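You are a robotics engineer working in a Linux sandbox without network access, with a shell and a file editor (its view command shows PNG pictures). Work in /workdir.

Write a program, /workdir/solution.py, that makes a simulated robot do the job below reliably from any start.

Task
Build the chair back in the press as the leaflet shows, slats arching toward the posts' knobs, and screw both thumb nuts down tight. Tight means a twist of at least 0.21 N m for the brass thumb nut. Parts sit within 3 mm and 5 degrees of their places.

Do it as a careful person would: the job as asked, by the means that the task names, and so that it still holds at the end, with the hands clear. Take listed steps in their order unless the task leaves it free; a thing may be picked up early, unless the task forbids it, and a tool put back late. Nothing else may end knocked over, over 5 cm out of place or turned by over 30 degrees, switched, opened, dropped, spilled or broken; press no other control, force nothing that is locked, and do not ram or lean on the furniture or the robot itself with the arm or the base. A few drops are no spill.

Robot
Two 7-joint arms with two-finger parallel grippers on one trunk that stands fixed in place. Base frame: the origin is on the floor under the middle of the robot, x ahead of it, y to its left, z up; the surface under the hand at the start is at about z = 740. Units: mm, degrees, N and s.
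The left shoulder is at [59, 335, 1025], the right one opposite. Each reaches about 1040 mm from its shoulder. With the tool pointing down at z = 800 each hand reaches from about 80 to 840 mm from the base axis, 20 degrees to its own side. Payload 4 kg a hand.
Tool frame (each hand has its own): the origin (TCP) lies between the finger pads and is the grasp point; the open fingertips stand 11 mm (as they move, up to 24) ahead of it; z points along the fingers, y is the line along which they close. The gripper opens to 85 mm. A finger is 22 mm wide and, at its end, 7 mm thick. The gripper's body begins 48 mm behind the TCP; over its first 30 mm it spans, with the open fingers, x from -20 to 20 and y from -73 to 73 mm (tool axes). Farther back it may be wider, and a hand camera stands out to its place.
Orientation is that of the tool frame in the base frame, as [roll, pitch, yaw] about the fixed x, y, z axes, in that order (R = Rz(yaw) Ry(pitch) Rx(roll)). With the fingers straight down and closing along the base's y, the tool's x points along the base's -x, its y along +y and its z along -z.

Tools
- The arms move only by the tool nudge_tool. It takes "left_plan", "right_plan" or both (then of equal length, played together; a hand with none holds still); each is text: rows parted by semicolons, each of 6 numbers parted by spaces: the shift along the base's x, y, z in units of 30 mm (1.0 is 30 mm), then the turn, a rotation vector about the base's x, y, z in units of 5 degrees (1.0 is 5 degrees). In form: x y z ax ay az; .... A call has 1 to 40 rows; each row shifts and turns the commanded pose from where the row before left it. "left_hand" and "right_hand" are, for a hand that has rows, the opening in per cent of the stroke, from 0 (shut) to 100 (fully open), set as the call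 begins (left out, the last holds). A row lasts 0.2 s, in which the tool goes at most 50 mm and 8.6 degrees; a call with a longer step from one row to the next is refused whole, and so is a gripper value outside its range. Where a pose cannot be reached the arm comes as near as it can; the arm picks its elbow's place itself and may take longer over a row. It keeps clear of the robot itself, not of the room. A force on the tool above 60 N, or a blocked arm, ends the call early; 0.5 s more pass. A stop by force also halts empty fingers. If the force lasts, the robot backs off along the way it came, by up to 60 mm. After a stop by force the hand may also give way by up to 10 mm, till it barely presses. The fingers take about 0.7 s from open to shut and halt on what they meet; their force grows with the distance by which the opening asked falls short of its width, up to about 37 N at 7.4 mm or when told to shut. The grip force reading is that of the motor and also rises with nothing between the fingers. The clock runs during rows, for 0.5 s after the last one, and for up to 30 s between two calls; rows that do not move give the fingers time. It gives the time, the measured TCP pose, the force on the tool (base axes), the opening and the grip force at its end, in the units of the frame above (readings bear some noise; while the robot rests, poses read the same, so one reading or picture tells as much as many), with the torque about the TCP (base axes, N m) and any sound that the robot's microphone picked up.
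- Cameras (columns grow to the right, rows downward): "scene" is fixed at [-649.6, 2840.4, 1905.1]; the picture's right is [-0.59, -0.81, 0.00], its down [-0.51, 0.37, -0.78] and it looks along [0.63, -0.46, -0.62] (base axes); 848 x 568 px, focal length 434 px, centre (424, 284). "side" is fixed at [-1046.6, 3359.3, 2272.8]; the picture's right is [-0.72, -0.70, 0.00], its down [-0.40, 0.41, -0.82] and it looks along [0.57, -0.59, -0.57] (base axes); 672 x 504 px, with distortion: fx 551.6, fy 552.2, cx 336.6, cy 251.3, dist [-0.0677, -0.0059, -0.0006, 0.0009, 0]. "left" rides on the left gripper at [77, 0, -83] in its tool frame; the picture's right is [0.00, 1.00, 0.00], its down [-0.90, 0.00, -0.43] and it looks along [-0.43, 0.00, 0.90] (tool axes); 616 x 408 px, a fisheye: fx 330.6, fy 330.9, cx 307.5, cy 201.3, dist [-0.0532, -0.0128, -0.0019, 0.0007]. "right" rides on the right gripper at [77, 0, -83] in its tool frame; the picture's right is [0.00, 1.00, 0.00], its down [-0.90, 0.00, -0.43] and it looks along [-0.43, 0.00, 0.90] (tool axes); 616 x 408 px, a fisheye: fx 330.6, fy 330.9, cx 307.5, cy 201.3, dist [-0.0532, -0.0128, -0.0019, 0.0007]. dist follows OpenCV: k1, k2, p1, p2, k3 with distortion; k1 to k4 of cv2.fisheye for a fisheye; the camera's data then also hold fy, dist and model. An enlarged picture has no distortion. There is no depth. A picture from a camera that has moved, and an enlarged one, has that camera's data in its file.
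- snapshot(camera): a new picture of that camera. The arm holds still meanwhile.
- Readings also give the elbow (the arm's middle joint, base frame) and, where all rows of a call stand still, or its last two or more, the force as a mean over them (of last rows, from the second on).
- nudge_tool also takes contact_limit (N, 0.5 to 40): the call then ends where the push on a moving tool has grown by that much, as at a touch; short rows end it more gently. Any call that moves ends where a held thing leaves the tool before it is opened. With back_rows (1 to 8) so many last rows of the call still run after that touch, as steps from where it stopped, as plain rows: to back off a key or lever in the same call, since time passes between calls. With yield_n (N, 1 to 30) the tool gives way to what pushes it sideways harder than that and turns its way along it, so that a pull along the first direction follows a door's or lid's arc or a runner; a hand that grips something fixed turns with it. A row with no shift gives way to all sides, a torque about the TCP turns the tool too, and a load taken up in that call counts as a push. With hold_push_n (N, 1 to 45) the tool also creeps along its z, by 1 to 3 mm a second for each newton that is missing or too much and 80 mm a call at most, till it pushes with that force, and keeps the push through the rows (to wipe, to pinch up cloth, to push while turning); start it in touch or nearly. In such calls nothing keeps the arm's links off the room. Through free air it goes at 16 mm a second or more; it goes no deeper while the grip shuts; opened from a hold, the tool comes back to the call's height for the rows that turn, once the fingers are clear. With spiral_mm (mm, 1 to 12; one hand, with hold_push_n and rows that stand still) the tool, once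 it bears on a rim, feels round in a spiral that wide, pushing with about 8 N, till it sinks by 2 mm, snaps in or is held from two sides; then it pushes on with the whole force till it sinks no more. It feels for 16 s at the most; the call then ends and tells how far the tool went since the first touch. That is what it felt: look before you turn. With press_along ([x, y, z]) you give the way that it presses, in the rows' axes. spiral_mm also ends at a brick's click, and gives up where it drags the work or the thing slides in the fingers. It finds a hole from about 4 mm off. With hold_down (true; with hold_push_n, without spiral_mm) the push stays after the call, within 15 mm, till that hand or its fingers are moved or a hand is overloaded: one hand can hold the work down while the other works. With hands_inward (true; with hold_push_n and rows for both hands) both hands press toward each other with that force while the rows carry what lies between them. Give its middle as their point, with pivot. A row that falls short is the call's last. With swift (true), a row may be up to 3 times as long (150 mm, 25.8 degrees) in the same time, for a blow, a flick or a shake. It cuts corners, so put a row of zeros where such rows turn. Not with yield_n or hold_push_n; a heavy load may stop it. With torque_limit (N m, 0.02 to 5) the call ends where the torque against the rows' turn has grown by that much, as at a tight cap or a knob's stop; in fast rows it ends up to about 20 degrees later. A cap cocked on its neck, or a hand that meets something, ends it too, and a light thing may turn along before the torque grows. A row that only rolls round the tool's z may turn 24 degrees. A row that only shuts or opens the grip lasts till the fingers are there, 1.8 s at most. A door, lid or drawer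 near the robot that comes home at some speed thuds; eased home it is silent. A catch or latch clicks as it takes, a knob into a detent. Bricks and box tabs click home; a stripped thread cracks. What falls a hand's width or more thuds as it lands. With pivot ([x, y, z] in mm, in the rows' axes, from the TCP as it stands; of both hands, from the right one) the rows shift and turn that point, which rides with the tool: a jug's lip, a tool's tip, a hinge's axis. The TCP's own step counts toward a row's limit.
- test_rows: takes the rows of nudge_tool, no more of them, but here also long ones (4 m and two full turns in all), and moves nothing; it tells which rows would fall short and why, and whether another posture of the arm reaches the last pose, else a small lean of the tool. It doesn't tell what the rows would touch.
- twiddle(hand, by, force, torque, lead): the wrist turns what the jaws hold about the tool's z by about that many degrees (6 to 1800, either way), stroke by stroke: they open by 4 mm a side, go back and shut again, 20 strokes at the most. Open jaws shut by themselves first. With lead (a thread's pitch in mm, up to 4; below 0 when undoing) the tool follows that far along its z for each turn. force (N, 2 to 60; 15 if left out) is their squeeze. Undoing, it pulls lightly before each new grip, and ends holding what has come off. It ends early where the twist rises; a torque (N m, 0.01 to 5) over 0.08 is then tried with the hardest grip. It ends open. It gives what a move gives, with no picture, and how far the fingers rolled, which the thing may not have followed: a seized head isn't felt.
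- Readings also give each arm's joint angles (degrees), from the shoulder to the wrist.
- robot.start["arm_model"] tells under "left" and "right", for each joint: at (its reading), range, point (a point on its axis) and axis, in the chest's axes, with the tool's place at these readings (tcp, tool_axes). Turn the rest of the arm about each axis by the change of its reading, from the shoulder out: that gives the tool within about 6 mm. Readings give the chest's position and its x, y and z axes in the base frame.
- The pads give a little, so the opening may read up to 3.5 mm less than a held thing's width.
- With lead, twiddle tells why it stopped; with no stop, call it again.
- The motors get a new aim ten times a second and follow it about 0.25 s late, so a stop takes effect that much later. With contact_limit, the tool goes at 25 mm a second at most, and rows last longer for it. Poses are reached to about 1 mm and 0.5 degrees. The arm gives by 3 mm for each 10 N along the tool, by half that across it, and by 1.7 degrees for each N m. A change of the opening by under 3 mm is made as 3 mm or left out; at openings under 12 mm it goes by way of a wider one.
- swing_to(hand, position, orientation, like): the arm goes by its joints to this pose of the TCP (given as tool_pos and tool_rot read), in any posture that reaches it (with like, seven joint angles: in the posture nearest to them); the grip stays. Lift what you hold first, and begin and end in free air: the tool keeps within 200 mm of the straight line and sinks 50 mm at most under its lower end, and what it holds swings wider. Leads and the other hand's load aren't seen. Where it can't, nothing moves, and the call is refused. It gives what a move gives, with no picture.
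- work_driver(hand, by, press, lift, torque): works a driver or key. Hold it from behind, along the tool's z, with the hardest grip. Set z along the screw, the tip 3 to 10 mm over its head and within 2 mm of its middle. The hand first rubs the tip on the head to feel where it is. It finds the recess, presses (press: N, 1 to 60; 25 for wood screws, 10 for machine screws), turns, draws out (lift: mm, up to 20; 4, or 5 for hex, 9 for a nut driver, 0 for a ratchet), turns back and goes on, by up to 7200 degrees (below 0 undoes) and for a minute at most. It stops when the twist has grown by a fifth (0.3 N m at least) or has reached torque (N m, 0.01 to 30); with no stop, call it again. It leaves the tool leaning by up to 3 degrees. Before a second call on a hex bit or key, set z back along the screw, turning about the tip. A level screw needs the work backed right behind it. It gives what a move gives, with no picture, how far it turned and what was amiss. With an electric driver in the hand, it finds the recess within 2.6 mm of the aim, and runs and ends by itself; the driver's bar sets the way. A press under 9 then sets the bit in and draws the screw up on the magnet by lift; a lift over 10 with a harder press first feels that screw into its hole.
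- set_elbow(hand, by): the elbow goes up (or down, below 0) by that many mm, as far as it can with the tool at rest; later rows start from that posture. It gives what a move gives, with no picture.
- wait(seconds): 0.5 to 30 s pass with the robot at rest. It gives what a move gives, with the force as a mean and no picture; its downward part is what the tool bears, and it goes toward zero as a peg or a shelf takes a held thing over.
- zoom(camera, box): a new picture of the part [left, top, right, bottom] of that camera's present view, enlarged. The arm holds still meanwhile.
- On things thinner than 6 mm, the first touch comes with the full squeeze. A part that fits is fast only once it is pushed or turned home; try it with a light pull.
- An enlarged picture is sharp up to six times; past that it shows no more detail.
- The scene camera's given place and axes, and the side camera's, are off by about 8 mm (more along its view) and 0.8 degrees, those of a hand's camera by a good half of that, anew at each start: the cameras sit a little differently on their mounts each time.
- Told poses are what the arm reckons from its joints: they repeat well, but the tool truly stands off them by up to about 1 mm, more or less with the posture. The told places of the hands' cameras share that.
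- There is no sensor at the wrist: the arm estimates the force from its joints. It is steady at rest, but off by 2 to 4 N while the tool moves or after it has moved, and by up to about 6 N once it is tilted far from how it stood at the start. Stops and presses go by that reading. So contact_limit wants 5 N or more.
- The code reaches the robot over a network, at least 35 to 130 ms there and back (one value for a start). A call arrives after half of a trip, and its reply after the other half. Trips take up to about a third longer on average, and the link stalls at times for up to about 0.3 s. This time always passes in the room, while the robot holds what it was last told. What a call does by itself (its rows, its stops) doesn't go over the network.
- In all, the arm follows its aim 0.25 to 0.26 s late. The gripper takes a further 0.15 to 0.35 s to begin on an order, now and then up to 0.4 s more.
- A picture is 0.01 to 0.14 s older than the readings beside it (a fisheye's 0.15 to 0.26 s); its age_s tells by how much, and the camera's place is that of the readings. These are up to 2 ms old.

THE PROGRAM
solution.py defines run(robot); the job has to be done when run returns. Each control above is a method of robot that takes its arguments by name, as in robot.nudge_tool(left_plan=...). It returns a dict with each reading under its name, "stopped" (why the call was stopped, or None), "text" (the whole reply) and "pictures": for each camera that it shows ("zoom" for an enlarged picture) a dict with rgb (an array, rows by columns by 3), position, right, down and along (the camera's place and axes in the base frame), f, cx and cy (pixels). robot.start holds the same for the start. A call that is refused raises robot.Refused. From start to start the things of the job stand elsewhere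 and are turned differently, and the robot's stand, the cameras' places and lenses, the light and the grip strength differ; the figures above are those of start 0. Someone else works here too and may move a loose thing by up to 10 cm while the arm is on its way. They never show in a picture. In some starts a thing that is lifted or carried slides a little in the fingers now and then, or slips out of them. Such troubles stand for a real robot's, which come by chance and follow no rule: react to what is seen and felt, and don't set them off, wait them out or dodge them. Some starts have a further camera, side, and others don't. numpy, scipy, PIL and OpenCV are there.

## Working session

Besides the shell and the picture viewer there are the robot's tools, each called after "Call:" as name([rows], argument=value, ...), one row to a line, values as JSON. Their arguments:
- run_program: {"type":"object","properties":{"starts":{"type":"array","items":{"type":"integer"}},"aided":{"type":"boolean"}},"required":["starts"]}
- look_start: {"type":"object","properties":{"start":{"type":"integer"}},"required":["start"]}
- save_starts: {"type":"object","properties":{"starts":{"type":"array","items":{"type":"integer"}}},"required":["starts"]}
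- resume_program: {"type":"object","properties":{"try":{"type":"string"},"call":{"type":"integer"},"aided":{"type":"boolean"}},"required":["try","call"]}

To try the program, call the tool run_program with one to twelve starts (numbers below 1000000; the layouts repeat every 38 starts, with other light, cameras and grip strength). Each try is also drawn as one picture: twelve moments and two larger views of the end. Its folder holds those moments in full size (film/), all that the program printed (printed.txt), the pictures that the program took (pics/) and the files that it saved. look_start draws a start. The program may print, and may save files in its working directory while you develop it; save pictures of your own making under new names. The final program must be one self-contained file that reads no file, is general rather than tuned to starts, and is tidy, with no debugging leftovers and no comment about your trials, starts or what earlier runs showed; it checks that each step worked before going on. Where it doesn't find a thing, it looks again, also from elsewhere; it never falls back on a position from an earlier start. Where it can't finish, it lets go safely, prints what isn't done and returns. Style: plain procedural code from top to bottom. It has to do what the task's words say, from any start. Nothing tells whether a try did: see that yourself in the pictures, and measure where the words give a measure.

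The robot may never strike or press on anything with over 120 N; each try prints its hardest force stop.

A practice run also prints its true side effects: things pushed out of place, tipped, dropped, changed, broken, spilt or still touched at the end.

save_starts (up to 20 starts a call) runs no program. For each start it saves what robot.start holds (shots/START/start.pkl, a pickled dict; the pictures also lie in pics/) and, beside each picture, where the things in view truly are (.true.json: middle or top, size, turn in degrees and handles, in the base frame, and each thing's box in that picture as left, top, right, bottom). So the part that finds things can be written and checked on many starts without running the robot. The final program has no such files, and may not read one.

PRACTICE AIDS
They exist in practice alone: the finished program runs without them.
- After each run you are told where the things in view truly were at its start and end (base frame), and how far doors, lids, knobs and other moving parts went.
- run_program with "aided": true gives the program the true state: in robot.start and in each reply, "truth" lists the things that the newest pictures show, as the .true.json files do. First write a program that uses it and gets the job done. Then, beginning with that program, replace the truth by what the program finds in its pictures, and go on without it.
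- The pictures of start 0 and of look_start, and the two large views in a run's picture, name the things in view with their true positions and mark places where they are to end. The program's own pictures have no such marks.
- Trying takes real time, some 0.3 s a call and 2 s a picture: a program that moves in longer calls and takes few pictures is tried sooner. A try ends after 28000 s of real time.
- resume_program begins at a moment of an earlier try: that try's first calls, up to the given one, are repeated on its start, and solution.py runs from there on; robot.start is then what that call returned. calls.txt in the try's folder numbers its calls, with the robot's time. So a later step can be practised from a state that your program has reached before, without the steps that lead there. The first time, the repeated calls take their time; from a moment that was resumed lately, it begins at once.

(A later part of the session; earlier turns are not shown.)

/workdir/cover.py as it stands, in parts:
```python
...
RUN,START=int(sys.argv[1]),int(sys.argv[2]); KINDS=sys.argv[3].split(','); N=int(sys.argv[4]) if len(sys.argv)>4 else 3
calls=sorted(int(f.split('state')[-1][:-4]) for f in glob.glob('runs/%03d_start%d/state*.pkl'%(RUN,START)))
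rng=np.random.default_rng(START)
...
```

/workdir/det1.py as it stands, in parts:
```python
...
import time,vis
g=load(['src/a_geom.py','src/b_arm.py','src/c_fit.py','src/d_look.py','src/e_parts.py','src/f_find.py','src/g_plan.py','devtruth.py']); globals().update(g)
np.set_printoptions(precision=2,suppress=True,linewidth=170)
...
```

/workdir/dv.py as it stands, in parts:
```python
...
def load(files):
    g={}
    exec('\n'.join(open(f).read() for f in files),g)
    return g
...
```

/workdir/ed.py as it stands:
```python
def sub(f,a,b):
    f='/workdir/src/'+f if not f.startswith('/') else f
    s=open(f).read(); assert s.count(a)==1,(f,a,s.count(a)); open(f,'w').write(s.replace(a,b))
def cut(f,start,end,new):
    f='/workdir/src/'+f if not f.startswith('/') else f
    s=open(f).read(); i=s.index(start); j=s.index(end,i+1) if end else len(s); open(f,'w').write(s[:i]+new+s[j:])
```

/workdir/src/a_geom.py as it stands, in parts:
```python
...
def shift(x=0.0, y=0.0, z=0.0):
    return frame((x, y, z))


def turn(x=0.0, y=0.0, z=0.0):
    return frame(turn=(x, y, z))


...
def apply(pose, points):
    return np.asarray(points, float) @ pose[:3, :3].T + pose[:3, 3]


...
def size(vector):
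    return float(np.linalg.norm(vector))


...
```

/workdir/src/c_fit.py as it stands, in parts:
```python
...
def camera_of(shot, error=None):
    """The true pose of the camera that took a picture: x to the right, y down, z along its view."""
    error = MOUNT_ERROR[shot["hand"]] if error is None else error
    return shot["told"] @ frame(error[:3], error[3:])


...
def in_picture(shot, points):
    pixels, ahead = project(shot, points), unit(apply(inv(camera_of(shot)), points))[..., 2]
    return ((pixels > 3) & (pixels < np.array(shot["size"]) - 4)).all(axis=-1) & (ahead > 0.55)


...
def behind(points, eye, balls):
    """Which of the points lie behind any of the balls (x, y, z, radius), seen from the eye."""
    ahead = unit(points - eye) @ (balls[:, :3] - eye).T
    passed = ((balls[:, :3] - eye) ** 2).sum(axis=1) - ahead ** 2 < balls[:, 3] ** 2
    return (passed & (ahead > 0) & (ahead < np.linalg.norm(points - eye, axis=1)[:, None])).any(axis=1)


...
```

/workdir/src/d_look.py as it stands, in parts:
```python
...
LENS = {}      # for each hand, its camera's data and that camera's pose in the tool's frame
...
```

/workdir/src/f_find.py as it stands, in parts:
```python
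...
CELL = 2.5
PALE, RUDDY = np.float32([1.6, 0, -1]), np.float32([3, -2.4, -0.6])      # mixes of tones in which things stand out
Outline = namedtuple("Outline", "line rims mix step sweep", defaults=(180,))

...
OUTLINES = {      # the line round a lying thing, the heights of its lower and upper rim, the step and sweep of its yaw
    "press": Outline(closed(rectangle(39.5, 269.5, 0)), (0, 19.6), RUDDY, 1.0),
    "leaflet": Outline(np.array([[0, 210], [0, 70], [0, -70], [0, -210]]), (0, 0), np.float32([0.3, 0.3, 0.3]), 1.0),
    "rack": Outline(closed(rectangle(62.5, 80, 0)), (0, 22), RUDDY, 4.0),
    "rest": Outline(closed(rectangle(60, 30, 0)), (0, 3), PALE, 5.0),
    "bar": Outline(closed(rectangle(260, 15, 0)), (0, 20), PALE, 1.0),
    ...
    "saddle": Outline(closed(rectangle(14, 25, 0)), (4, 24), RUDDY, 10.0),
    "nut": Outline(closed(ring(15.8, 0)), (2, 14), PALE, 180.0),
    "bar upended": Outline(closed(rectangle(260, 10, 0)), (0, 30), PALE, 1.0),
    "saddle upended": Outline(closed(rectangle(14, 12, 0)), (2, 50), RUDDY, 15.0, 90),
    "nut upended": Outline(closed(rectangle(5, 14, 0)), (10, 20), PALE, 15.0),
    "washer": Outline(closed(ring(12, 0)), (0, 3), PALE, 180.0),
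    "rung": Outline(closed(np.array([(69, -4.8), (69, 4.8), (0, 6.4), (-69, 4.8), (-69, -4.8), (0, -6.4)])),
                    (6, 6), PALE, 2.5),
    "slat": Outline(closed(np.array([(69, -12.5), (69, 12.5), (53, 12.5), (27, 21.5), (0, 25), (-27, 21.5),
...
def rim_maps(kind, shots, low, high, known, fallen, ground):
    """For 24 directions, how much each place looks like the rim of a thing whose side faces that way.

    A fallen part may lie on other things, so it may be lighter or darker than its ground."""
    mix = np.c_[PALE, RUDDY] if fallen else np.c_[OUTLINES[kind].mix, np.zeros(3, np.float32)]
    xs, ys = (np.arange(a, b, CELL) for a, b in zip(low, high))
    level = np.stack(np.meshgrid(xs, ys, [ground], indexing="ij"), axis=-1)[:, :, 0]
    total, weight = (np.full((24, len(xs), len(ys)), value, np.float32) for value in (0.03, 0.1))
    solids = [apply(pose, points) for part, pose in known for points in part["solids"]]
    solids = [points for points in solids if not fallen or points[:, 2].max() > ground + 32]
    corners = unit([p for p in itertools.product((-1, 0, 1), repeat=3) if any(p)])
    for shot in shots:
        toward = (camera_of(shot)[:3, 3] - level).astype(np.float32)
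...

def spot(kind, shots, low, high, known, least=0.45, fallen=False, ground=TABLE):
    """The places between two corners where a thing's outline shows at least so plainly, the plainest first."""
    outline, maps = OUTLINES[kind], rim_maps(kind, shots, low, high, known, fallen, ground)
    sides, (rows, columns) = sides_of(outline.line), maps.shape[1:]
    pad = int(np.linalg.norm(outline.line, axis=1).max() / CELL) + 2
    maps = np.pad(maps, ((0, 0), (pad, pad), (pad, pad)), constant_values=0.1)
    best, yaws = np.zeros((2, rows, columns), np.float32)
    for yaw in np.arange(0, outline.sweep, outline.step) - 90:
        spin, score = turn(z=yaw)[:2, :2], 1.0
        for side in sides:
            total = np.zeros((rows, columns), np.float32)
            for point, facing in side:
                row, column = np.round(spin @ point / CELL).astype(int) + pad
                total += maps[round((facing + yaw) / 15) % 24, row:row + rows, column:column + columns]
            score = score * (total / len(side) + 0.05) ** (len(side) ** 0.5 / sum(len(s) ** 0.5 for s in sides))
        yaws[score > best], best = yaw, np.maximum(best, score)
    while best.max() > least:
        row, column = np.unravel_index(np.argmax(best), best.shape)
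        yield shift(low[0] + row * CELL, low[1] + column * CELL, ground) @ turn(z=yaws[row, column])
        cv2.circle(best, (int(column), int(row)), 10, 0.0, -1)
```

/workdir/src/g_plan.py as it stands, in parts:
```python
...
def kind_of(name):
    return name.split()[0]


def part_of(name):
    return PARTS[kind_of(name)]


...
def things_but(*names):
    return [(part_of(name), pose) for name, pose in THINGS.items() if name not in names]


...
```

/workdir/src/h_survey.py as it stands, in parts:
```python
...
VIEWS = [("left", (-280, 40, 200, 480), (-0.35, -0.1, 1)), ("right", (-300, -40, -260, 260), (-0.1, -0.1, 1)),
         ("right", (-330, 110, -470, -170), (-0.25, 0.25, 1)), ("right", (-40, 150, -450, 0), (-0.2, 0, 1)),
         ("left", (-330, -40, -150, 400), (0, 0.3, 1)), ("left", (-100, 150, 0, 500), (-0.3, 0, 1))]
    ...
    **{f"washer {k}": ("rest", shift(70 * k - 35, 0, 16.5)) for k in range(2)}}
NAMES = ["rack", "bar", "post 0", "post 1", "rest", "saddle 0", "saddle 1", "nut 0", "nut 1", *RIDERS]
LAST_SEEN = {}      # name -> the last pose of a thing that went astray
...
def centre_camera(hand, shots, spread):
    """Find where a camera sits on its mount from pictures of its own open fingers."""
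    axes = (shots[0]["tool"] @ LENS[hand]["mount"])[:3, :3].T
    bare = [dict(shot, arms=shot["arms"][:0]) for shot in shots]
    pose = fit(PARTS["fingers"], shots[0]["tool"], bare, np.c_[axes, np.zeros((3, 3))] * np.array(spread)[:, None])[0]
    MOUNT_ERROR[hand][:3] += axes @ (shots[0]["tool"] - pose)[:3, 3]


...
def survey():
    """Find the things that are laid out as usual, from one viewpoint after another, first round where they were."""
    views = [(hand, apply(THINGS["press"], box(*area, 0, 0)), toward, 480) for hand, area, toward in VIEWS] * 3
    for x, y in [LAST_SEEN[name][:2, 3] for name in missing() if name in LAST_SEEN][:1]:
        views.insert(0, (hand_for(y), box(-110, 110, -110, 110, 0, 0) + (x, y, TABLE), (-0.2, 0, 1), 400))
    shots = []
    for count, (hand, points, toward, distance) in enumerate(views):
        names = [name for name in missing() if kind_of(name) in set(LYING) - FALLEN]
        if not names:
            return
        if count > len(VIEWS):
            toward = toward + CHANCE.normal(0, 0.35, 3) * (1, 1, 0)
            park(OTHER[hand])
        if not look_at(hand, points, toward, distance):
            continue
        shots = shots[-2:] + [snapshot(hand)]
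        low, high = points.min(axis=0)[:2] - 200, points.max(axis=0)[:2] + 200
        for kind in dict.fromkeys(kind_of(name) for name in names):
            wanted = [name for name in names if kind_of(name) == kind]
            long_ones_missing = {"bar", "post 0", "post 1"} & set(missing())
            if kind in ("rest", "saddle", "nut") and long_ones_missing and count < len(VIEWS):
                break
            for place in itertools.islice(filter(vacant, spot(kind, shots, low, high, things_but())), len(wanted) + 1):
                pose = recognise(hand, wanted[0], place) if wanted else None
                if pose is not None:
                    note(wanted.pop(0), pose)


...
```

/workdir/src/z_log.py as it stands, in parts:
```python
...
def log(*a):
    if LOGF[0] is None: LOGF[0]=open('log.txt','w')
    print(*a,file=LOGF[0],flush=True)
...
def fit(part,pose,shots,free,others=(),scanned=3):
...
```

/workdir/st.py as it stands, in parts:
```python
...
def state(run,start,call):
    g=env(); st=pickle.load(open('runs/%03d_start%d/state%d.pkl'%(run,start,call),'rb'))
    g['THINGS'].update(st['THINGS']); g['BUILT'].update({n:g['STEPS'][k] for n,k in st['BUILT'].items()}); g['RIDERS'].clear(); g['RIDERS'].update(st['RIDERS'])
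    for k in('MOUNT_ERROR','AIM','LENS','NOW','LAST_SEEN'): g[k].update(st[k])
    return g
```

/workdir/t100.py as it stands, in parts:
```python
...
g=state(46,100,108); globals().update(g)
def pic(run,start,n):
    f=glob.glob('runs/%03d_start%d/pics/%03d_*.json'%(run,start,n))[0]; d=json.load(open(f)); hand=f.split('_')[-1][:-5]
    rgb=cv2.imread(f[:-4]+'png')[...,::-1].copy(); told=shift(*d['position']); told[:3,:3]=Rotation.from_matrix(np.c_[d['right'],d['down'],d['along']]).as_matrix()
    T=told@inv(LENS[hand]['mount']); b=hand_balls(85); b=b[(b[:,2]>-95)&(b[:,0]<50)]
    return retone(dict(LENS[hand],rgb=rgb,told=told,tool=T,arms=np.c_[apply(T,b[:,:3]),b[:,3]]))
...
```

```bash
cd /workdir && cat > mixes.py <<'E'
from t100 import *
import sys,collections
src=open('src/f_find.py').read()
src=src.replace('np.c_[OUTLINES[kind].mix, np.zeros(3, np.float32)]','MIX[0]').replace('    while best.max() > least:','    yield best\n    while best.max() > least:')
g['MIX']=[None]; exec(src,g); spot=g['spot']
Z=np.zeros(3,np.float32); GREY=np.float32([.4,.4,.2]); f=np.float32
M={'pale':np.c_[PALE,Z],'grey':np.c_[GREY,Z],'both':np.c_[PALE,GREY],'mid':np.c_[f([1.6,0,-.5]),Z],'ruddy':np.c_[RUDDY,Z]}
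res=collections.defaultdict(list)
dirs=sorted(glob.glob('runs/04[346]_*'))[int(sys.argv[1])::2]
for d in dirs:
    run,start=int(d[5:8]),int(d.split('start')[1]); calls=sorted(int(x.split('state')[-1][:-4]) for x in glob.glob(d+'/state*.pkl'))
    st=pickle.load(open(d+'/state%d.pkl'%calls[1],'rb')); T=st['THINGS']; g['MOUNT_ERROR'].update(st['MOUNT_ERROR']); LENS.update(st['LENS'])
    if start==100: T['rest']=shift(607.5,-378,740)@turn(z=-92)
    ns=sorted(int(x.split('/')[-1][:3]) for x in glob.glob(d+'/pics/*.json') if 'zoom' not in x)
    ns=[n for n in ns if n>0][:8]; S=[pic(run,start,n) for n in ns]
    for name in ('rest','bar','post 1','nut 0','nut 1','saddle 0','saddle 1','rack'):
        if name not in T or name in st['BUILT']: continue
        kind=kind_of(name); c=T[name][:3,3] if kind!='post' else apply(T[name],(-17,0,0)); pts=apply(T[name],part_of(name)['points'][::9])
        good=[s for s in S if (in_picture(s,pts)&~behind(pts,camera_of(s)[:3,3],s['arms'])).mean()>.95 and size(camera_of(s)[:3,3]-c)<620][-2:]
        if not good: continue
        R=300 if kind in('bar','post') else 120
        for m in (('ruddy',) if kind in('saddle','rack') else ('pale',) if kind=='nut' else ('pale','grey','both','mid')):
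            g['MIX'][0]=M[m]; best=next(spot(kind,good,c[:2]-R,c[:2]+R,[],0)); k=int(R/2.5)
            res[kind,m].append((round(float(best[k-2:k+3,k-2:k+3].max()),2),start))
pickle.dump(dict(res),open('mix%s.pkl'%sys.argv[1],'wb'))
E
(python3 mixes.py 0 > c1.txt 2>&1 &); python3 mixes.py 1; sleep 8; cat c1.txt; python3 - <<'E'
import pickle,numpy as np
a,b=(pickle.load(open('/workdir/mix%d.pkl'%k,'rb')) for k in (0,1))
for k in sorted(a):
    v=sorted(a[k]+b[k]); print(k,len(v),'median',v[len(v)//2][0],'lowest',v[:5])
E
```

```text
('bar', 'both') 29 median 0.88 lowest [(0.45, 93), (0.45, 101), (0.54, 73), (0.67, 103), (0.75, 88)]
('bar', 'grey') 29 median 0.84 lowest [(0.43, 101), (0.44, 93), (0.52, 73), (0.65, 103), (0.74, 88)]
('bar', 'mid') 29 median 0.88 lowest [(0.43, 101), (0.45, 93), (0.54, 73), (0.67, 103), (0.75, 88)]
('bar', 'pale') 29 median 0.86 lowest [(0.29, 101), (0.38, 93), (0.53, 73), (0.58, 100), (0.61, 88)]
('nut', 'pale') 59 median 0.82 lowest [(0.33, 91), (0.39, 73), (0.52, 99), (0.6, 93), (0.62, 92)]
('post', 'both') 12 median 0.78 lowest [(0.39, 101), (0.46, 102), (0.51, 103), (0.73, 100), (0.76, 83)]
('post', 'grey') 12 median 0.78 lowest [(0.39, 101), (0.45, 102), (0.51, 103), (0.73, 100), (0.77, 89)]
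('post', 'mid') 12 median 0.77 lowest [(0.38, 101), (0.44, 102), (0.5, 103), (0.68, 100), (0.75, 89)]
('post', 'pale') 12 median 0.7 lowest [(0.35, 101), (0.4, 102), (0.41, 100), (0.48, 103), (0.68, 39)]
('rack', 'ruddy') 30 median 0.68 lowest [(0.53, 89), (0.58, 88), (0.62, 85), (0.64, 39), (0.64, 82)]
('rest', 'both') 30 median 0.84 lowest [(0.68, 73), (0.72, 100), (0.73, 103), (0.76, 39), (0.76, 88)]
('rest', 'grey') 30 median 0.8 lowest [(0.62, 73), (0.7, 103), (0.72, 100), (0.73, 39), (0.74, 46)]
('rest', 'mid') 30 median 0.84 lowest [(0.64, 73), (0.67, 100), (0.74, 103), (0.75, 88), (0.77, 39)]
('rest', 'pale') 30 median 0.81 lowest [(0.33, 100), (0.46, 88), (0.51, 73), (0.66, 46), (0.66, 93)]
('saddle', 'ruddy') 60 median 0.78 lowest [(0.09, 42), (0.24, 42), (0.3, 85), (0.3, 91), (0.32, 94)]
```

```bash
cd /workdir && python3 - <<'E'
from ed import *
sub('f_find.py','''PALE, RUDDY = np.float32([1.6, 0, -1]), np.float32([3, -2.4, -0.6])      # mixes of tones in which things stand out
''','''LIGHT, YELLOW, RED, GREY = (1.6, 0, -0.5), (1.6, 0, -1), (3, -2.4, -0.6), (0.3, 0.3, 0.3)      # mixes of a pixel's tones
# For a thing, the mix in which it stands out from the table, and a second one for when it lies on other things.
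PALE, GOLDEN, RUDDY, WHITE = (LIGHT, RED), (YELLOW, RED), (RED, YELLOW), (GREY, RED)
''')
sub('f_find.py','np.float32([0.3, 0.3, 0.3]), 1.0)','WHITE, 1.0)')
sub('f_find.py','(2, 14), PALE','(2, 14), GOLDEN')
sub('f_find.py','(10, 20), PALE','(10, 20), GOLDEN')
sub('f_find.py','(6, 6), PALE','(6, 6), GOLDEN')
sub('f_find.py','np.c_[PALE, RUDDY] if fallen else np.c_[OUTLINES[kind].mix, np.zeros(3, np.float32)]','np.float32(np.transpose(OUTLINES[kind].mixes) * (1, fallen))')
sub('f_find.py','"line rims mix step sweep"','"line rims mixes step sweep"')
sub('h_survey.py','''            for place in itertools.islice(filter(vacant, spot(kind, shots, low, high, things_but())), len(wanted) + 1):
''','''            places = filter(vacant, spot(kind, shots, low, high, things_but(), 0.45 if count < len(VIEWS) else 0.3))
            for place in itertools.islice(places, len(wanted) + 1 + count // len(VIEWS)):
''')
sub('f_find.py','known, least=0.45, fallen','known, least, fallen')
E
grep -n "left the tool" runs/046_start93/log.txt | head -1 | cut -c1-20; grep -B8 -m1 "left the tool" runs/046_start93/log.txt | cut -c1-170; python3 - <<'E'
import pickle,glob
seen=[]
for f in sorted(glob.glob('/workdir/runs/046_start93/shot*.pkl'),key=lambda f:int(f.split('shot')[-1][:-5])):
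    s=pickle.load(open(f,'rb'))
    if s['call']>425:
        w=[tuple(t['centre'])+(t['tilt'],) for t in s['truth'] or [] if t['name']=='steel washer' and abs(t['centre'][2]-967)>3]
        if w and (not seen or w!=seen[-1]): seen.append(w); print(s['call'],w)
E
grep -E "^ (examine|hunt)" runs/046_start93/log.txt | grep -v none; grep -E "^  fit.* examine" runs/046_start93/log.txt | awk '$7>0.42' | cut -c1-160
```

```text
800:   #436 655s swi
  fit213 still_there washer 0 r sure 0.88 ev 48 moved [ 0. -0.  0.  0.  0.  0.] -> (557.7 -376.5 756.5 y-90.1 t0.0) true washer d[-0.3 -1.5  0.5] y-90.0 t0 [0.0s]
   #431 643s nudge r [531.7, -361.5, 813.1] [-179.9, -29.9, -30.2] F [2.4, -0.8, -0.1] T [-0.03, 0.12, -0.08] w 40.4 J [56, 66, 84, 127, -97, 49, 49]  
   #432 646s nudge r [551.8, -373.1, 774.9] [-179.9, -29.9, -30.3] F [1.0, 0.0, 0.2] T [-0.02, 0.02, -0.05] w 40.4 J [52, 72, 79, 125, -105, 50, 51] {'contact_limit': 10}
   #433 647s nudge r [551.8, -373.5, 774.8] [-179.9, -29.9, -30.3] F [1.0, -0.1, 0.1] T [-0.05, 0.04, -0.09] w 23.2 J [52, 72, 79, 125, -105, 50, 51] {'right_hand': 0.0} 
   #434 649s nudge r [551.4, -373.4, 825.0] [-179.9, -29.9, -30.2] F [2.4, -0.6, -1.3] T [-0.11, 0.23, -0.17] w 23.2 J [54, 65, 85, 124, -94, 50, 47]  
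 take  [26.3s]
 route right 3 [0.3s]
   #435 653s swing r [489.3, -269.4, 945.6] [-154.1, 2.5, -27.4] F [1.1, -2.7, -1.6] T [0.36, 0.09, 0.06] w 23.2 J [23, 23, 44, 110, -49, 61, 18]  
   #436 655s swing r [516.3, -202.4, 1040.0] [-161.1, -6.8, -0.1] F [1.1, -1.2, -2.0] T [0.27, -0.02, 0.06] w 0.0 J [22, 17, 25, 91, -28, 68, 12]  STOP heard: thud | stop
430 [(558.0, -375.0, 756.0, 0), (558.0, -445.0, 756.0, 0)]
442 [(466.0, -306.0, 751.0, 90), (558.0, -445.0, 756.0, 0)]
696 [(466.0, -306.0, 751.0, 90), (626.0, 223.0, 1021.0, 2)]
699 [(466.0, -306.0, 751.0, 90), (603.0, 199.0, 976.0, 2)]
702 [(466.0, -306.0, 751.0, 90)]
 examine (499.9 481.5 756.8 y-89.5 t7.0) [7.8s]
 hunt (499.9 481.5 756.8 y-89.5 t7.0) [292.1s]
 examine (362.1 612.4 741.5 y-90.6 t0.0) [11.1s]
 hunt (362.1 612.4 741.5 y-90.6 t0.0) [48.6s]
  fit323 examine washer 0 ll sure 0.45 ev 24 moved [ 0.2  0.1 -0.1  0.1 -0.4 -0. ] -> (499.9 481.5 756.8 y-89.5 t7.0)  [0.0s]
  fit340 examine washer 0 ll sure 0.53 ev 22 moved [ -0.2   3.9 -11.4  -4.6 -14.7  -5.3] -> (362.1 611.4 744.3 y-96.4 t15.4)  [0.0s]
  fit341 examine washer 0 ll sure 0.47 ev 31 moved [-0.2  1.1 -0.2 -0.6 -1.5  0.2] -> (361.9 612.5 744.1 y-96.3 t17.0)  [0.0s]
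```

```bash
cd /workdir && python3 - <<'E'
import glob,re,numpy as np,collections
out=collections.defaultdict(list)
for f in sorted(glob.glob('runs/0[234]*/log.txt')):
    if int(f[5:8])<25: continue
    L=open(f).read().split('\n')
    for i,l in enumerate(L):
        if re.match(r' (examine|look_round) \(',l):
            fits=[]
            for x in L[i-1::-1]:
                m=re.match(r'\s+fit(\d+) (\w+) (\w+)(?: \d)? (\w*) sure ([-\d.]+) ev ([-\d]+) moved .*?-> \(.*?\) (?:true \w+ d\[([^\]]*)\])?',x)
                if not m:
                    if x.startswith(' sits'): continue
                    break
                fits.append(m)
            if not fits: continue
            if l.startswith(' examine'): fits=fits[0::2]
            m=max(fits,key=lambda m:int(m[6])); e=99 if m[7] is None else np.linalg.norm(np.array(m[7].split(),float))
            out[l.split()[0],m[3],e<9].append('%s/%s'%(m[5],m[6]))
for k in sorted(out): print(k,' '.join(sorted(out[k])))
E
```

```text
('examine', 'bar', False) 0.49/37 0.55/53
('examine', 'bar', np.True_) 0.47/209 0.51/155 0.54/161
('examine', 'nut', np.True_) 0.54/54 0.62/127 0.78/159
('examine', 'post', np.False_) 0.47/138
('examine', 'post', np.True_) 0.48/177 0.49/191
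('examine', 'rung', False) 0.49/45
('examine', 'rung', np.True_) 0.66/155 0.68/170 0.74/161 0.80/159
('examine', 'saddle', False) 0.75/21
('examine', 'saddle', np.True_) 0.51/71 0.54/77 0.64/112 0.64/87 0.67/126
('examine', 'slat', False) 0.46/52
('examine', 'slat', np.True_) 0.60/105 0.72/152 0.72/156 0.76/155 0.76/186 0.79/179 0.79/193
('examine', 'washer', False) 0.45/24 0.47/31
('look_round', 'bar', np.True_) 0.50/70
('look_round', 'nut', np.True_) 0.58/73 0.74/134 0.78/142
('look_round', 'post', np.True_) 0.47/65 0.49/78 0.72/162
('look_round', 'saddle', np.True_) 0.61/81 0.77/118
('look_round', 'slat', np.True_) 0.27/52 0.27/52 0.48/88 0.53/103 0.53/74 0.56/98 0.68/130 0.75/184 0.79/193 0.79/196 0.83/168
```

```bash
cd /workdir; ls; wc -l src/*.py; cat src/e_parts.py src/f_find.py
```

```text
c1.txt
c2.txt
cal1.py
col.py
col2.py
cover.py
cv1.py
det1.py
devlib.py
devtruth.py
dimfit.py
dry.py
dryall.sh
dv.py
e1.py
e2.py
e3.py
e4.py
e5.py
e6.py
e7.py
e8.py
ed.py
ev.py
exp.py
exp2.py
exp3.py
fing.py
fing2.py
fing3.py
fv.py
gaps.py
geo1.py
geo2.py
geo3.py
ik1.py
leaf.pkl
lf.py
lf2.py
lf3.py
lg.sh
mix0.pkl
mix1.pkl
mixes.py
mk.py
mm.py
mont.py
nutfit.py
ov.py
pics
presses.pkl
pv.py
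rf.py
runs
s1.py
shots
sm.sh
solution.py
src
src_bak1
src_bak2
src_bak3
src_bak4
src_v1
st.py
start0
stk.py
t1.py
t10.py
t100.py
t11.py
t12.py
t2.py
t3.py
t4.py
t5.py
t6.py
t7.py
t8.py
t83.py
t9.py
tmp1.py
v
vis.py
why.py
why2.py
x1.py
x2.py
x3.py
x4.py
x5.py
x6.py
xr.py
   135 src/a_geom.py
   373 src/b_arm.py
   174 src/c_fit.py
    94 src/d_look.py
   155 src/e_parts.py
   114 src/f_find.py
   229 src/g_plan.py
   336 src/h_survey.py
   426 src/i_carry.py
   115 src/j_screw.py
    58 src/k_run.py
    83 src/z_log.py
  2292 total
# ---------------------------------------------------------------- the parts, each in its own frame

TABLE = 740.0
RUNG_HOLES, SLAT_SLOTS = (-167.0, -107.0, -47.0), (18.3, 78.3, 138.3)      # along a post, from its middle
CRADLES, RODS, ROD_TOP = (-115.0, 130.0), (-240.0, 240.0), 248.0            # on the press, from its middle


def block(x0, x1, y0, y1, z0, z1):
    return shift((x0 + x1) / 2, (y0 + y1) / 2, (z0 + z1) / 2), np.array([x1 - x0, y1 - y0, z1 - z0]) / 2


def holds(point, headings, width, pitches, depths, cost=0.0, liked=15):
    """Grasps (tool pose, width, cost) round a point, which the fingertips pass by one of the depths."""
    return [(aim(point, heading, pitch) @ shift(x=5 * np.sin(np.radians(pitch)), z=depth - fingertip(width)), width,
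             cost + ((pitch - liked) / 45) ** 2 + (depths[0] - depth) / 8)
            for heading in headings for pitch in pitches for depth in depths]


def odd_holds(point, headings, width, depths):
    """Grasps from all round the line along which the fingers close, for a part that lies otherwise than it should."""
    return [(aim(point, heading, pitch) @ shift(x=x, z=depth - fingertip(width)), width,
             2 + abs(x) / 8 + (depths[0] - depth) / 6)
            for heading in headings for pitch in range(0, 360, 10) for x in (-8, -4, 0, 4, 8) for depth in depths]


def rolled(grasps, angles):
    return [(turn(x=angle) @ pose, width, cost) for angle in angles for pose, width, cost in grasps]


def part(solids, marks, grasps, turns=(0,), flips=(0,), spacing=1.5, odd=()):
    """A part's shape with the blocks and balls that cover it, its grasps and the turns that leave it alike."""
    out = shape(solids, marks, spacing)
    out["blocks"] = [block(*np.c_[points.min(axis=0), points.max(axis=0)].ravel()) for points in solids]
    low, high = np.vstack(solids).min(axis=0), np.vstack(solids).max(axis=0)
    cells = np.ceil((high - low) / max(min(high - low), 14) - 0.2).clip(1).astype(int)
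    out["balls"] = np.array([[*(low + (np.array(cell) + 0.5) * (high - low) / cells), size((high - low) / cells) / 2.3]
                             for cell in np.ndindex(*cells)])
    return dict(out, grasps=grasps, odd=odd, alike=np.array([turn(z=z) @ turn(x=x) for z in turns for x in flips]))


def make_press():
    solids = [box(-39.5, 39.5, -269.5, 269.5, 0, 19.6)]
    cheek = (14.35, 28), (25, 28), (25, 55), (17.35, 55), (14.35, 52)
    for y in CRADLES:
        solids.append(box(-25, 25, y - 13.8, y + 13.8, 19.6, 28))
        solids += [np.array([[side * x, y + end, z] for end in (-13.8, 13.8) for x, z in cheek]) for side in (1, -1)]
    for y, side in ((-214.3, -1), (200.8, 1)):
        solids.append(np.array([[x, y + side * out, z] for x in (-15, 15)
                                for out, z in ((0, 19.6), (14, 19.6), (14, 50), (3.4, 50), (0, 46.6))]))
    solids += [lathe([(4, 26), (4, ROD_TOP - 1.2), (2.8, ROD_TOP)], 0, y) for y in RODS]
    return part(solids, (), [], spacing=2.0)


def make_post():
    body = np.array([[x + way * inset, a * y, b * z] for x, way in ((-207, 1), (173, -1))
                     for inset, y, z in ((0, 14, 9), (3.5, 9, 14)) for a in (1, -1) for b in (1, -1)])
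    knob = lathe([(6.2, 177.3), (11, 184.6), (11.5, 191.5), (8, 200.5), (3, 206.5)])[:, ::-1]
    marks = [ring(r, z, x) for x in RUNG_HOLES for r, z in ((5, 12.4), (6.6, 14))]
    marks += [rectangle(13.1 + out, 3.1 + out, 12.4 + out, x) for x in SLAT_SLOTS for out in (0, 1.6)]
    faces = [grasp for x in (-12, -50, 25)
             for grasp in holds((x, 0, 0), (0, 180), 28, range(-30, 71, 10), (11, 7), abs(x + 12) / 30)]
    bevels = holds((-12, 0, 0), (0, 180), 32.5, range(-20, 21, 10), (7, 4), 2.0, liked=0)
    return part([body, knob], marks, rolled(faces, range(0, 360, 90)) + rolled(bevels, range(45, 360, 90)), spacing=2.0)


def make_rung():
    half = [(4.0, 69), (4.75, 68.2), (4.76, 55), (5.7, 35), (6.35, 15)]
    grasps = holds((0, 0, 55), (0,), 10.5, range(-55, 66, 10), (12, 5), liked=5)
    return part([lathe(half + [(6.5, 0)] + [(r, -z) for r, z in half])], (), grasps, range(0, 360, 15), (0, 180),
                odd=odd_holds((0, 0, 50), (0,), 10.5, (9, 4)))


def make_slat():
    body = np.array([[x, y, 53 * z] for z in np.linspace(-1, 1, 13) for y in (-3, 3)
                     for x in (-12.5, 12.5 + 12.6 * np.cos(z * np.pi / 2))])
    tenons = [np.vstack([rectangle(12.4, 3, 53 * end), rectangle(12.4, 3, 68.2 * end), rectangle(11.6, 2.2, 69 * end)])
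              for end in (1, -1)]
    grasps = holds((0, 0, 54), (0, 180), 6, range(-30, 61, 10), (12,), liked=5)
    grasps += holds((0, 0, 62), (90, -90), 25, range(-55, 66, 10), (6, 4), cost=1.0)
    odd = odd_holds((0, 0, 60), (90, -90), 25, (5, 0.5)) + odd_holds((0, 0, 54), (0, 180), 6, (9,))
    return part([body] + tenons, (), grasps, flips=(0, 180), odd=odd)


def make_saddle():
    solids = [box(-14, 14, -25, 25, 0, 12), box(-14, 14, 14.5, 25, -12, 0), box(-14, 14, -25, -14.5, -12, 0)]
    grasps = holds((0, 0, 2), (0,), 50, range(-20, 61, 10), (10, 6))
    grasps += holds((0, 0, 9), (90,), 28, range(-20, 61, 10), (6, 3), cost=0.5)
    odd = odd_holds((0, 0, 1), (0,), 50, (9, 5)) + odd_holds((0, 0, 6), (90,), 28, (8, 4))
    return part(solids, (), grasps, (0, 180), odd=odd)


def make_bar():
    grasps = [grasp for x in (0, -40, 40)
              for grasp in holds((x, 0, 0), (0,), 30, (*range(-30, 51, 10), 54, 57), (7, 4, 1), abs(x) / 25)]
    marks = [ring(5, 10 * side, x)[::side] for x in RODS for side in (1, -1)]
    return part([box(-260, 260, -15, 15, -10, 10)], marks, grasps, (0, 180), (0, 180), 2.0,
                rolled(holds((0, 0, 0), (0,), 20, range(-30, 51, 10), (7, 1)), (90,)))


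def make_washer():
    grasps = holds((0, 0, 0), (0,), 24, range(-30, 66, 10), (5,), liked=35)
    return part([lathe([(12, -1.5), (12, 1.5)])], [ring(4.5, 1.5), ring(4.5, -1.5)[::-1]], grasps,
                range(0, 360, 15), (0, 180), 1.0, odd_holds((0, 0, 0), (0,), 24, (2, 0, -1)))


def make_nut():
    solids = [lathe([(16, -2.5), (16, 7.5)], sides=12), lathe([(9, -7.5), (9, -2.5)])]
    grasps = holds((0, 0, 1), (15,), 31, range(-30, 66, 10), (6, 3), liked=25)
    return part(solids, [ring(4.3, 7.5), ring(4.3, -7.5)[::-1]], grasps, range(0, 360, 30), spacing=1.0,
                odd=odd_holds((0, 0, 2.5), (15,), 31, (6, 3)))


def make_leaflet():
    """A card that leans back on an easel, from the middle of its foot."""
    lean = turn(y=26)
    out = part([np.vstack([apply(lean, box(0, 1, -210, 210, 0, 300)), rectangle(70, 210, 0, 75)])], (), [], spacing=6.0)
    pose, half = block(-4, 140, -214, 214, -10, 305)
    return dict(out, blocks=[(lean @ pose, half)])


def make_fingers():
    """The outlines that a hand's camera sees on the wide open fingers, in the tool's frame."""
    pad = (-11, -26.3), (11, -26.3), (11, 9.2), (9, 11.2), (-9, 11.2), (-11, 9.2)
    lines = [np.array([[x, 42.75, z] for x, z in pad]),
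             np.array([[11, y, z] for y, z in ((44.3, -26.3), (49.4, -26.3), (49.4, 8), (44.3, 8))]),
             np.array([[x, y, -26.3] for x, y in ((11, 42.75), (-11, 42.75), (-11, 44.3), (11, 44.3))])]
    return shape([], lines + [line[::-1] * (1, -1, 1) for line in lines], 1.5)


PARTS = {"fingers": make_fingers(), "press": make_press(), "post": make_post(), "rung": make_rung(),
         "slat": make_slat(), "saddle": make_saddle(), "bar": make_bar(), "washer": make_washer(), "nut": make_nut(),
         "leaflet": make_leaflet(),
         "rack": part([np.vstack([box(-62.5, 62.5, -80, 80, 0, 20), rectangle(60.5, 78, 22)])], (), [], spacing=2.0),
         "rest": part([box(-60, 60, -30, 30, 0, 3), box(-41, -29, -22, 22, 3, 15), box(29, 41, -22, 22, 3, 15)],
                      (), [], (0, 180))}
LYING = {      # how things are laid out on the table
    "rack": [turn(z=0), turn(z=180)], "rest": [turn(z=0)], "bar": [shift(z=10)], "saddle": [shift(z=12)],
    "nut": [shift(z=7.5)], "post": [turn(z=z) @ shift(17, 0, 14) @ turn(x=x) for z in (0, 180) for x in (0, 180)]}
UPSET = {      # how else parts may come to lie; upended, they have another outline
    "rung": [shift(z=6.5) @ turn(y=90)],
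    "slat": [shift(z=3) @ turn(z=90) @ turn(x=90)],
    "washer": [shift(z=1.5)],
    "nut": [shift(z=7.5) @ turn(x=180)],
    "nut upended": [turn(z=z) @ shift(-2.5, 0, 15.5) @ turn(y=90) @ turn(z=15) for z in (0, 180)],
    "saddle": [shift(z=12) @ turn(x=180), shift(z=14) @ turn(y=90), shift(z=14) @ turn(y=-90)],
    "saddle upended": [turn(z=z) @ shift(z=25) @ turn(x=90) for z in range(0, 360, 90)],
    "bar": [],
    "bar upended": [shift(z=15) @ turn(x=90)],
    "post": [shift(17, 0, 14) @ turn(x=x) for x in (90, -90)]
    + [turn(z=z) @ shift(17, 0, 16.3) @ turn(x=135) for z in (0, 180)]}

# How a long part is tipped over an edge: where along it and how wide and deep it is gripped, the tool's first lean and
# its sweep, and the angle by which the part then comes to rest.
Roll = namedtuple("Roll", "along width depths first sweep angle")
ROLLS = {"post": Roll(188, 23, (4, 2.5), -23, 45, 45), "bar": Roll(0, 20, (-3,), 0, 55, 90)}
# ---------------------------------------------------------------- spotting things on the table

CELL = 2.5
LIGHT, YELLOW, RED, GREY = (1.6, 0, -0.5), (1.6, 0, -1), (3, -2.4, -0.6), (0.3, 0.3, 0.3)      # mixes of a pixel's tones
# For a thing, the mix in which it stands out from the table, and a second one for when it lies on other things.
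PALE, GOLDEN, RUDDY, WHITE = (LIGHT, RED), (YELLOW, RED), (RED, YELLOW), (GREY, RED)
Outline = namedtuple("Outline", "line rims mixes step sweep", defaults=(180,))


def closed(corners):
    return np.vstack([corners, corners[:1]])[:, :2]


OUTLINES = {      # the line round a lying thing, the heights of its lower and upper rim, the step and sweep of its yaw
    "press": Outline(closed(rectangle(39.5, 269.5, 0)), (0, 19.6), RUDDY, 1.0),
    "leaflet": Outline(np.array([[0, 210], [0, 70], [0, -70], [0, -210]]), (0, 0), WHITE, 1.0),
    "rack": Outline(closed(rectangle(62.5, 80, 0)), (0, 22), RUDDY, 4.0),
    "rest": Outline(closed(rectangle(60, 30, 0)), (0, 3), PALE, 5.0),
    "bar": Outline(closed(rectangle(260, 15, 0)), (0, 20), PALE, 1.0),
    "post": Outline(closed(rectangle(190, 14, 0)), (4, 24), PALE, 1.25),
    "saddle": Outline(closed(rectangle(14, 25, 0)), (4, 24), RUDDY, 10.0),
    "nut": Outline(closed(ring(15.8, 0)), (2, 14), GOLDEN, 180.0),
    "bar upended": Outline(closed(rectangle(260, 10, 0)), (0, 30), PALE, 1.0),
    "saddle upended": Outline(closed(rectangle(14, 12, 0)), (2, 50), RUDDY, 15.0, 90),
    "nut upended": Outline(closed(rectangle(5, 14, 0)), (10, 20), GOLDEN, 15.0),
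    "washer": Outline(closed(ring(12, 0)), (0, 3), PALE, 180.0),
    "rung": Outline(closed(np.array([(69, -4.8), (69, 4.8), (0, 6.4), (-69, 4.8), (-69, -4.8), (0, -6.4)])),
                    (6, 6), GOLDEN, 2.5),
    "slat": Outline(closed(np.array([(69, -12.5), (69, 12.5), (53, 12.5), (27, 21.5), (0, 25), (-27, 21.5),
                                     (-53, 12.5), (-69, 12.5), (-69, -12.5)])), (0, 6), RUDDY, 2.5, 360)}


def cells_behind(shot, grid, points):
    """Where on a level grid (column, row) the points seem to lie in a picture."""
    eye = camera_of(shot)[:3, 3]
    cast = eye + (points - eye) * (eye[2] - grid[0, 0, 2]) / np.maximum(eye[2] - points[:, 2:], 5)
    return np.clip((cast - grid[0, 0])[:, 1::-1] / CELL, -20000, 20000).round().astype(np.int32)


def covered(shot, grid, solids, spots):
    """Which cells of a level grid lie behind any of the solids (point sets), or next to any of the spots."""
    mask = np.zeros(grid.shape[:2], np.uint8)
    for points in solids:
        if points[:, 2].min() < camera_of(shot)[2, 3] - 5:
            cv2.fillConvexPoly(mask, cv2.convexHull(cells_behind(shot, grid, points)), 1)
    for column, row in cells_behind(shot, grid, spots).tolist():
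        cv2.circle(mask, (column, row), 1, 1, -1)
    return mask > 0


def rim_maps(kind, shots, low, high, known, fallen, ground):
    """For 24 directions, how much each place looks like the rim of a thing whose side faces that way.

    A fallen part may lie on other things, so it may be lighter or darker than its ground."""
    mix = np.float32(np.transpose(OUTLINES[kind].mixes) * (1, fallen))
    xs, ys = (np.arange(a, b, CELL) for a, b in zip(low, high))
    level = np.stack(np.meshgrid(xs, ys, [ground], indexing="ij"), axis=-1)[:, :, 0]
    total, weight = (np.full((24, len(xs), len(ys)), value, np.float32) for value in (0.03, 0.1))
    solids = [apply(pose, points) for part, pose in known for points in part["solids"]]
    solids = [points for points in solids if not fallen or points[:, 2].max() > ground + 32]
    corners = unit([p for p in itertools.product((-1, 0, 1), repeat=3) if any(p)])
    for shot in shots:
        toward = (camera_of(shot)[:3, 3] - level).astype(np.float32)
        sharpness = np.minimum(1, 0.9 * shot["f"] ** 2 * toward[..., 2] / np.linalg.norm(toward, axis=2) ** 3)
        arms = [ball[:3] + (ball[3] + 2) * corners for ball in shot["arms"]]
        edges = np.vstack([np.zeros((0, 3))] + [apply(pose, part["points"][visible_edges(part, pose, shot, ())[0]])
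                                                for part, pose in known if fallen])
        views = []
        for grid in (level + (0, 0, z) for z in OUTLINES[kind].rims):
            pixels = project(shot, grid).astype(np.float32)
            view = cv2.remap(shot["tone"] @ mix, pixels[..., 0], pixels[..., 1], cv2.INTER_LINEAR)
            slope = np.stack(np.gradient(cv2.GaussianBlur(view, (0, 0), 0.8), axis=(0, 1)), axis=-1)
            seen = in_picture(shot, grid) & ~covered(shot, grid, solids + arms, edges)
            views.append((slope, (slope ** 2).sum(axis=(2, 3)), sharpness * seen))
        for k, way in enumerate(ring(1, 0)[:, :2].astype(np.float32)):
            facing = toward[..., :2] @ way > 0
            for (slope, steep, seen), side in zip(views, (facing, ~facing)):
                rise = slope[..., 0] * way[0] + slope[..., 1] * way[1]
                fall = ((rise if fallen else np.minimum(0, rise)) ** 2).sum(axis=2)
                total[k] += seen * side * fall / (3 * steep - 2 * fall + 0.035 ** 2)
                weight[k] += seen * side
    return total / weight


def sides_of(line):
    """Points along an outline with the way that it faces there, gathered by the quarter that they face."""
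    sides = {}
    for a, b in zip(line, line[1:]):
        facing, count = np.degrees(np.arctan2(a[0] - b[0], b[1] - a[1])), int(np.clip(size(b - a) / 7, 1, 16))
        sides.setdefault(round(facing / 90) % 4, []).extend(
            (a + (b - a) * (k + 0.5) / count, facing) for k in range(count))
    return list(sides.values())


def spot(kind, shots, low, high, known, least, fallen=False, ground=TABLE):
    """The places between two corners where a thing's outline shows at least so plainly, the plainest first."""
    outline, maps = OUTLINES[kind], rim_maps(kind, shots, low, high, known, fallen, ground)
    sides, (rows, columns) = sides_of(outline.line), maps.shape[1:]
    pad = int(np.linalg.norm(outline.line, axis=1).max() / CELL) + 2
    maps = np.pad(maps, ((0, 0), (pad, pad), (pad, pad)), constant_values=0.1)
    best, yaws = np.zeros((2, rows, columns), np.float32)
    for yaw in np.arange(0, outline.sweep, outline.step) - 90:
        spin, score = turn(z=yaw)[:2, :2], 1.0
        for side in sides:
            total = np.zeros((rows, columns), np.float32)
            for point, facing in side:
                row, column = np.round(spin @ point / CELL).astype(int) + pad
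                total += maps[round((facing + yaw) / 15) % 24, row:row + rows, column:column + columns]
            score = score * (total / len(side) + 0.05) ** (len(side) ** 0.5 / sum(len(s) ** 0.5 for s in sides))
        yaws[score > best], best = yaw, np.maximum(best, score)
    while best.max() > least:
        row, column = np.unravel_index(np.argmax(best), best.shape)
        yield shift(low[0] + row * CELL, low[1] + column * CELL, ground) @ turn(z=yaws[row, column])
        cv2.circle(best, (int(column), int(row)), 10, 0.0, -1)
```

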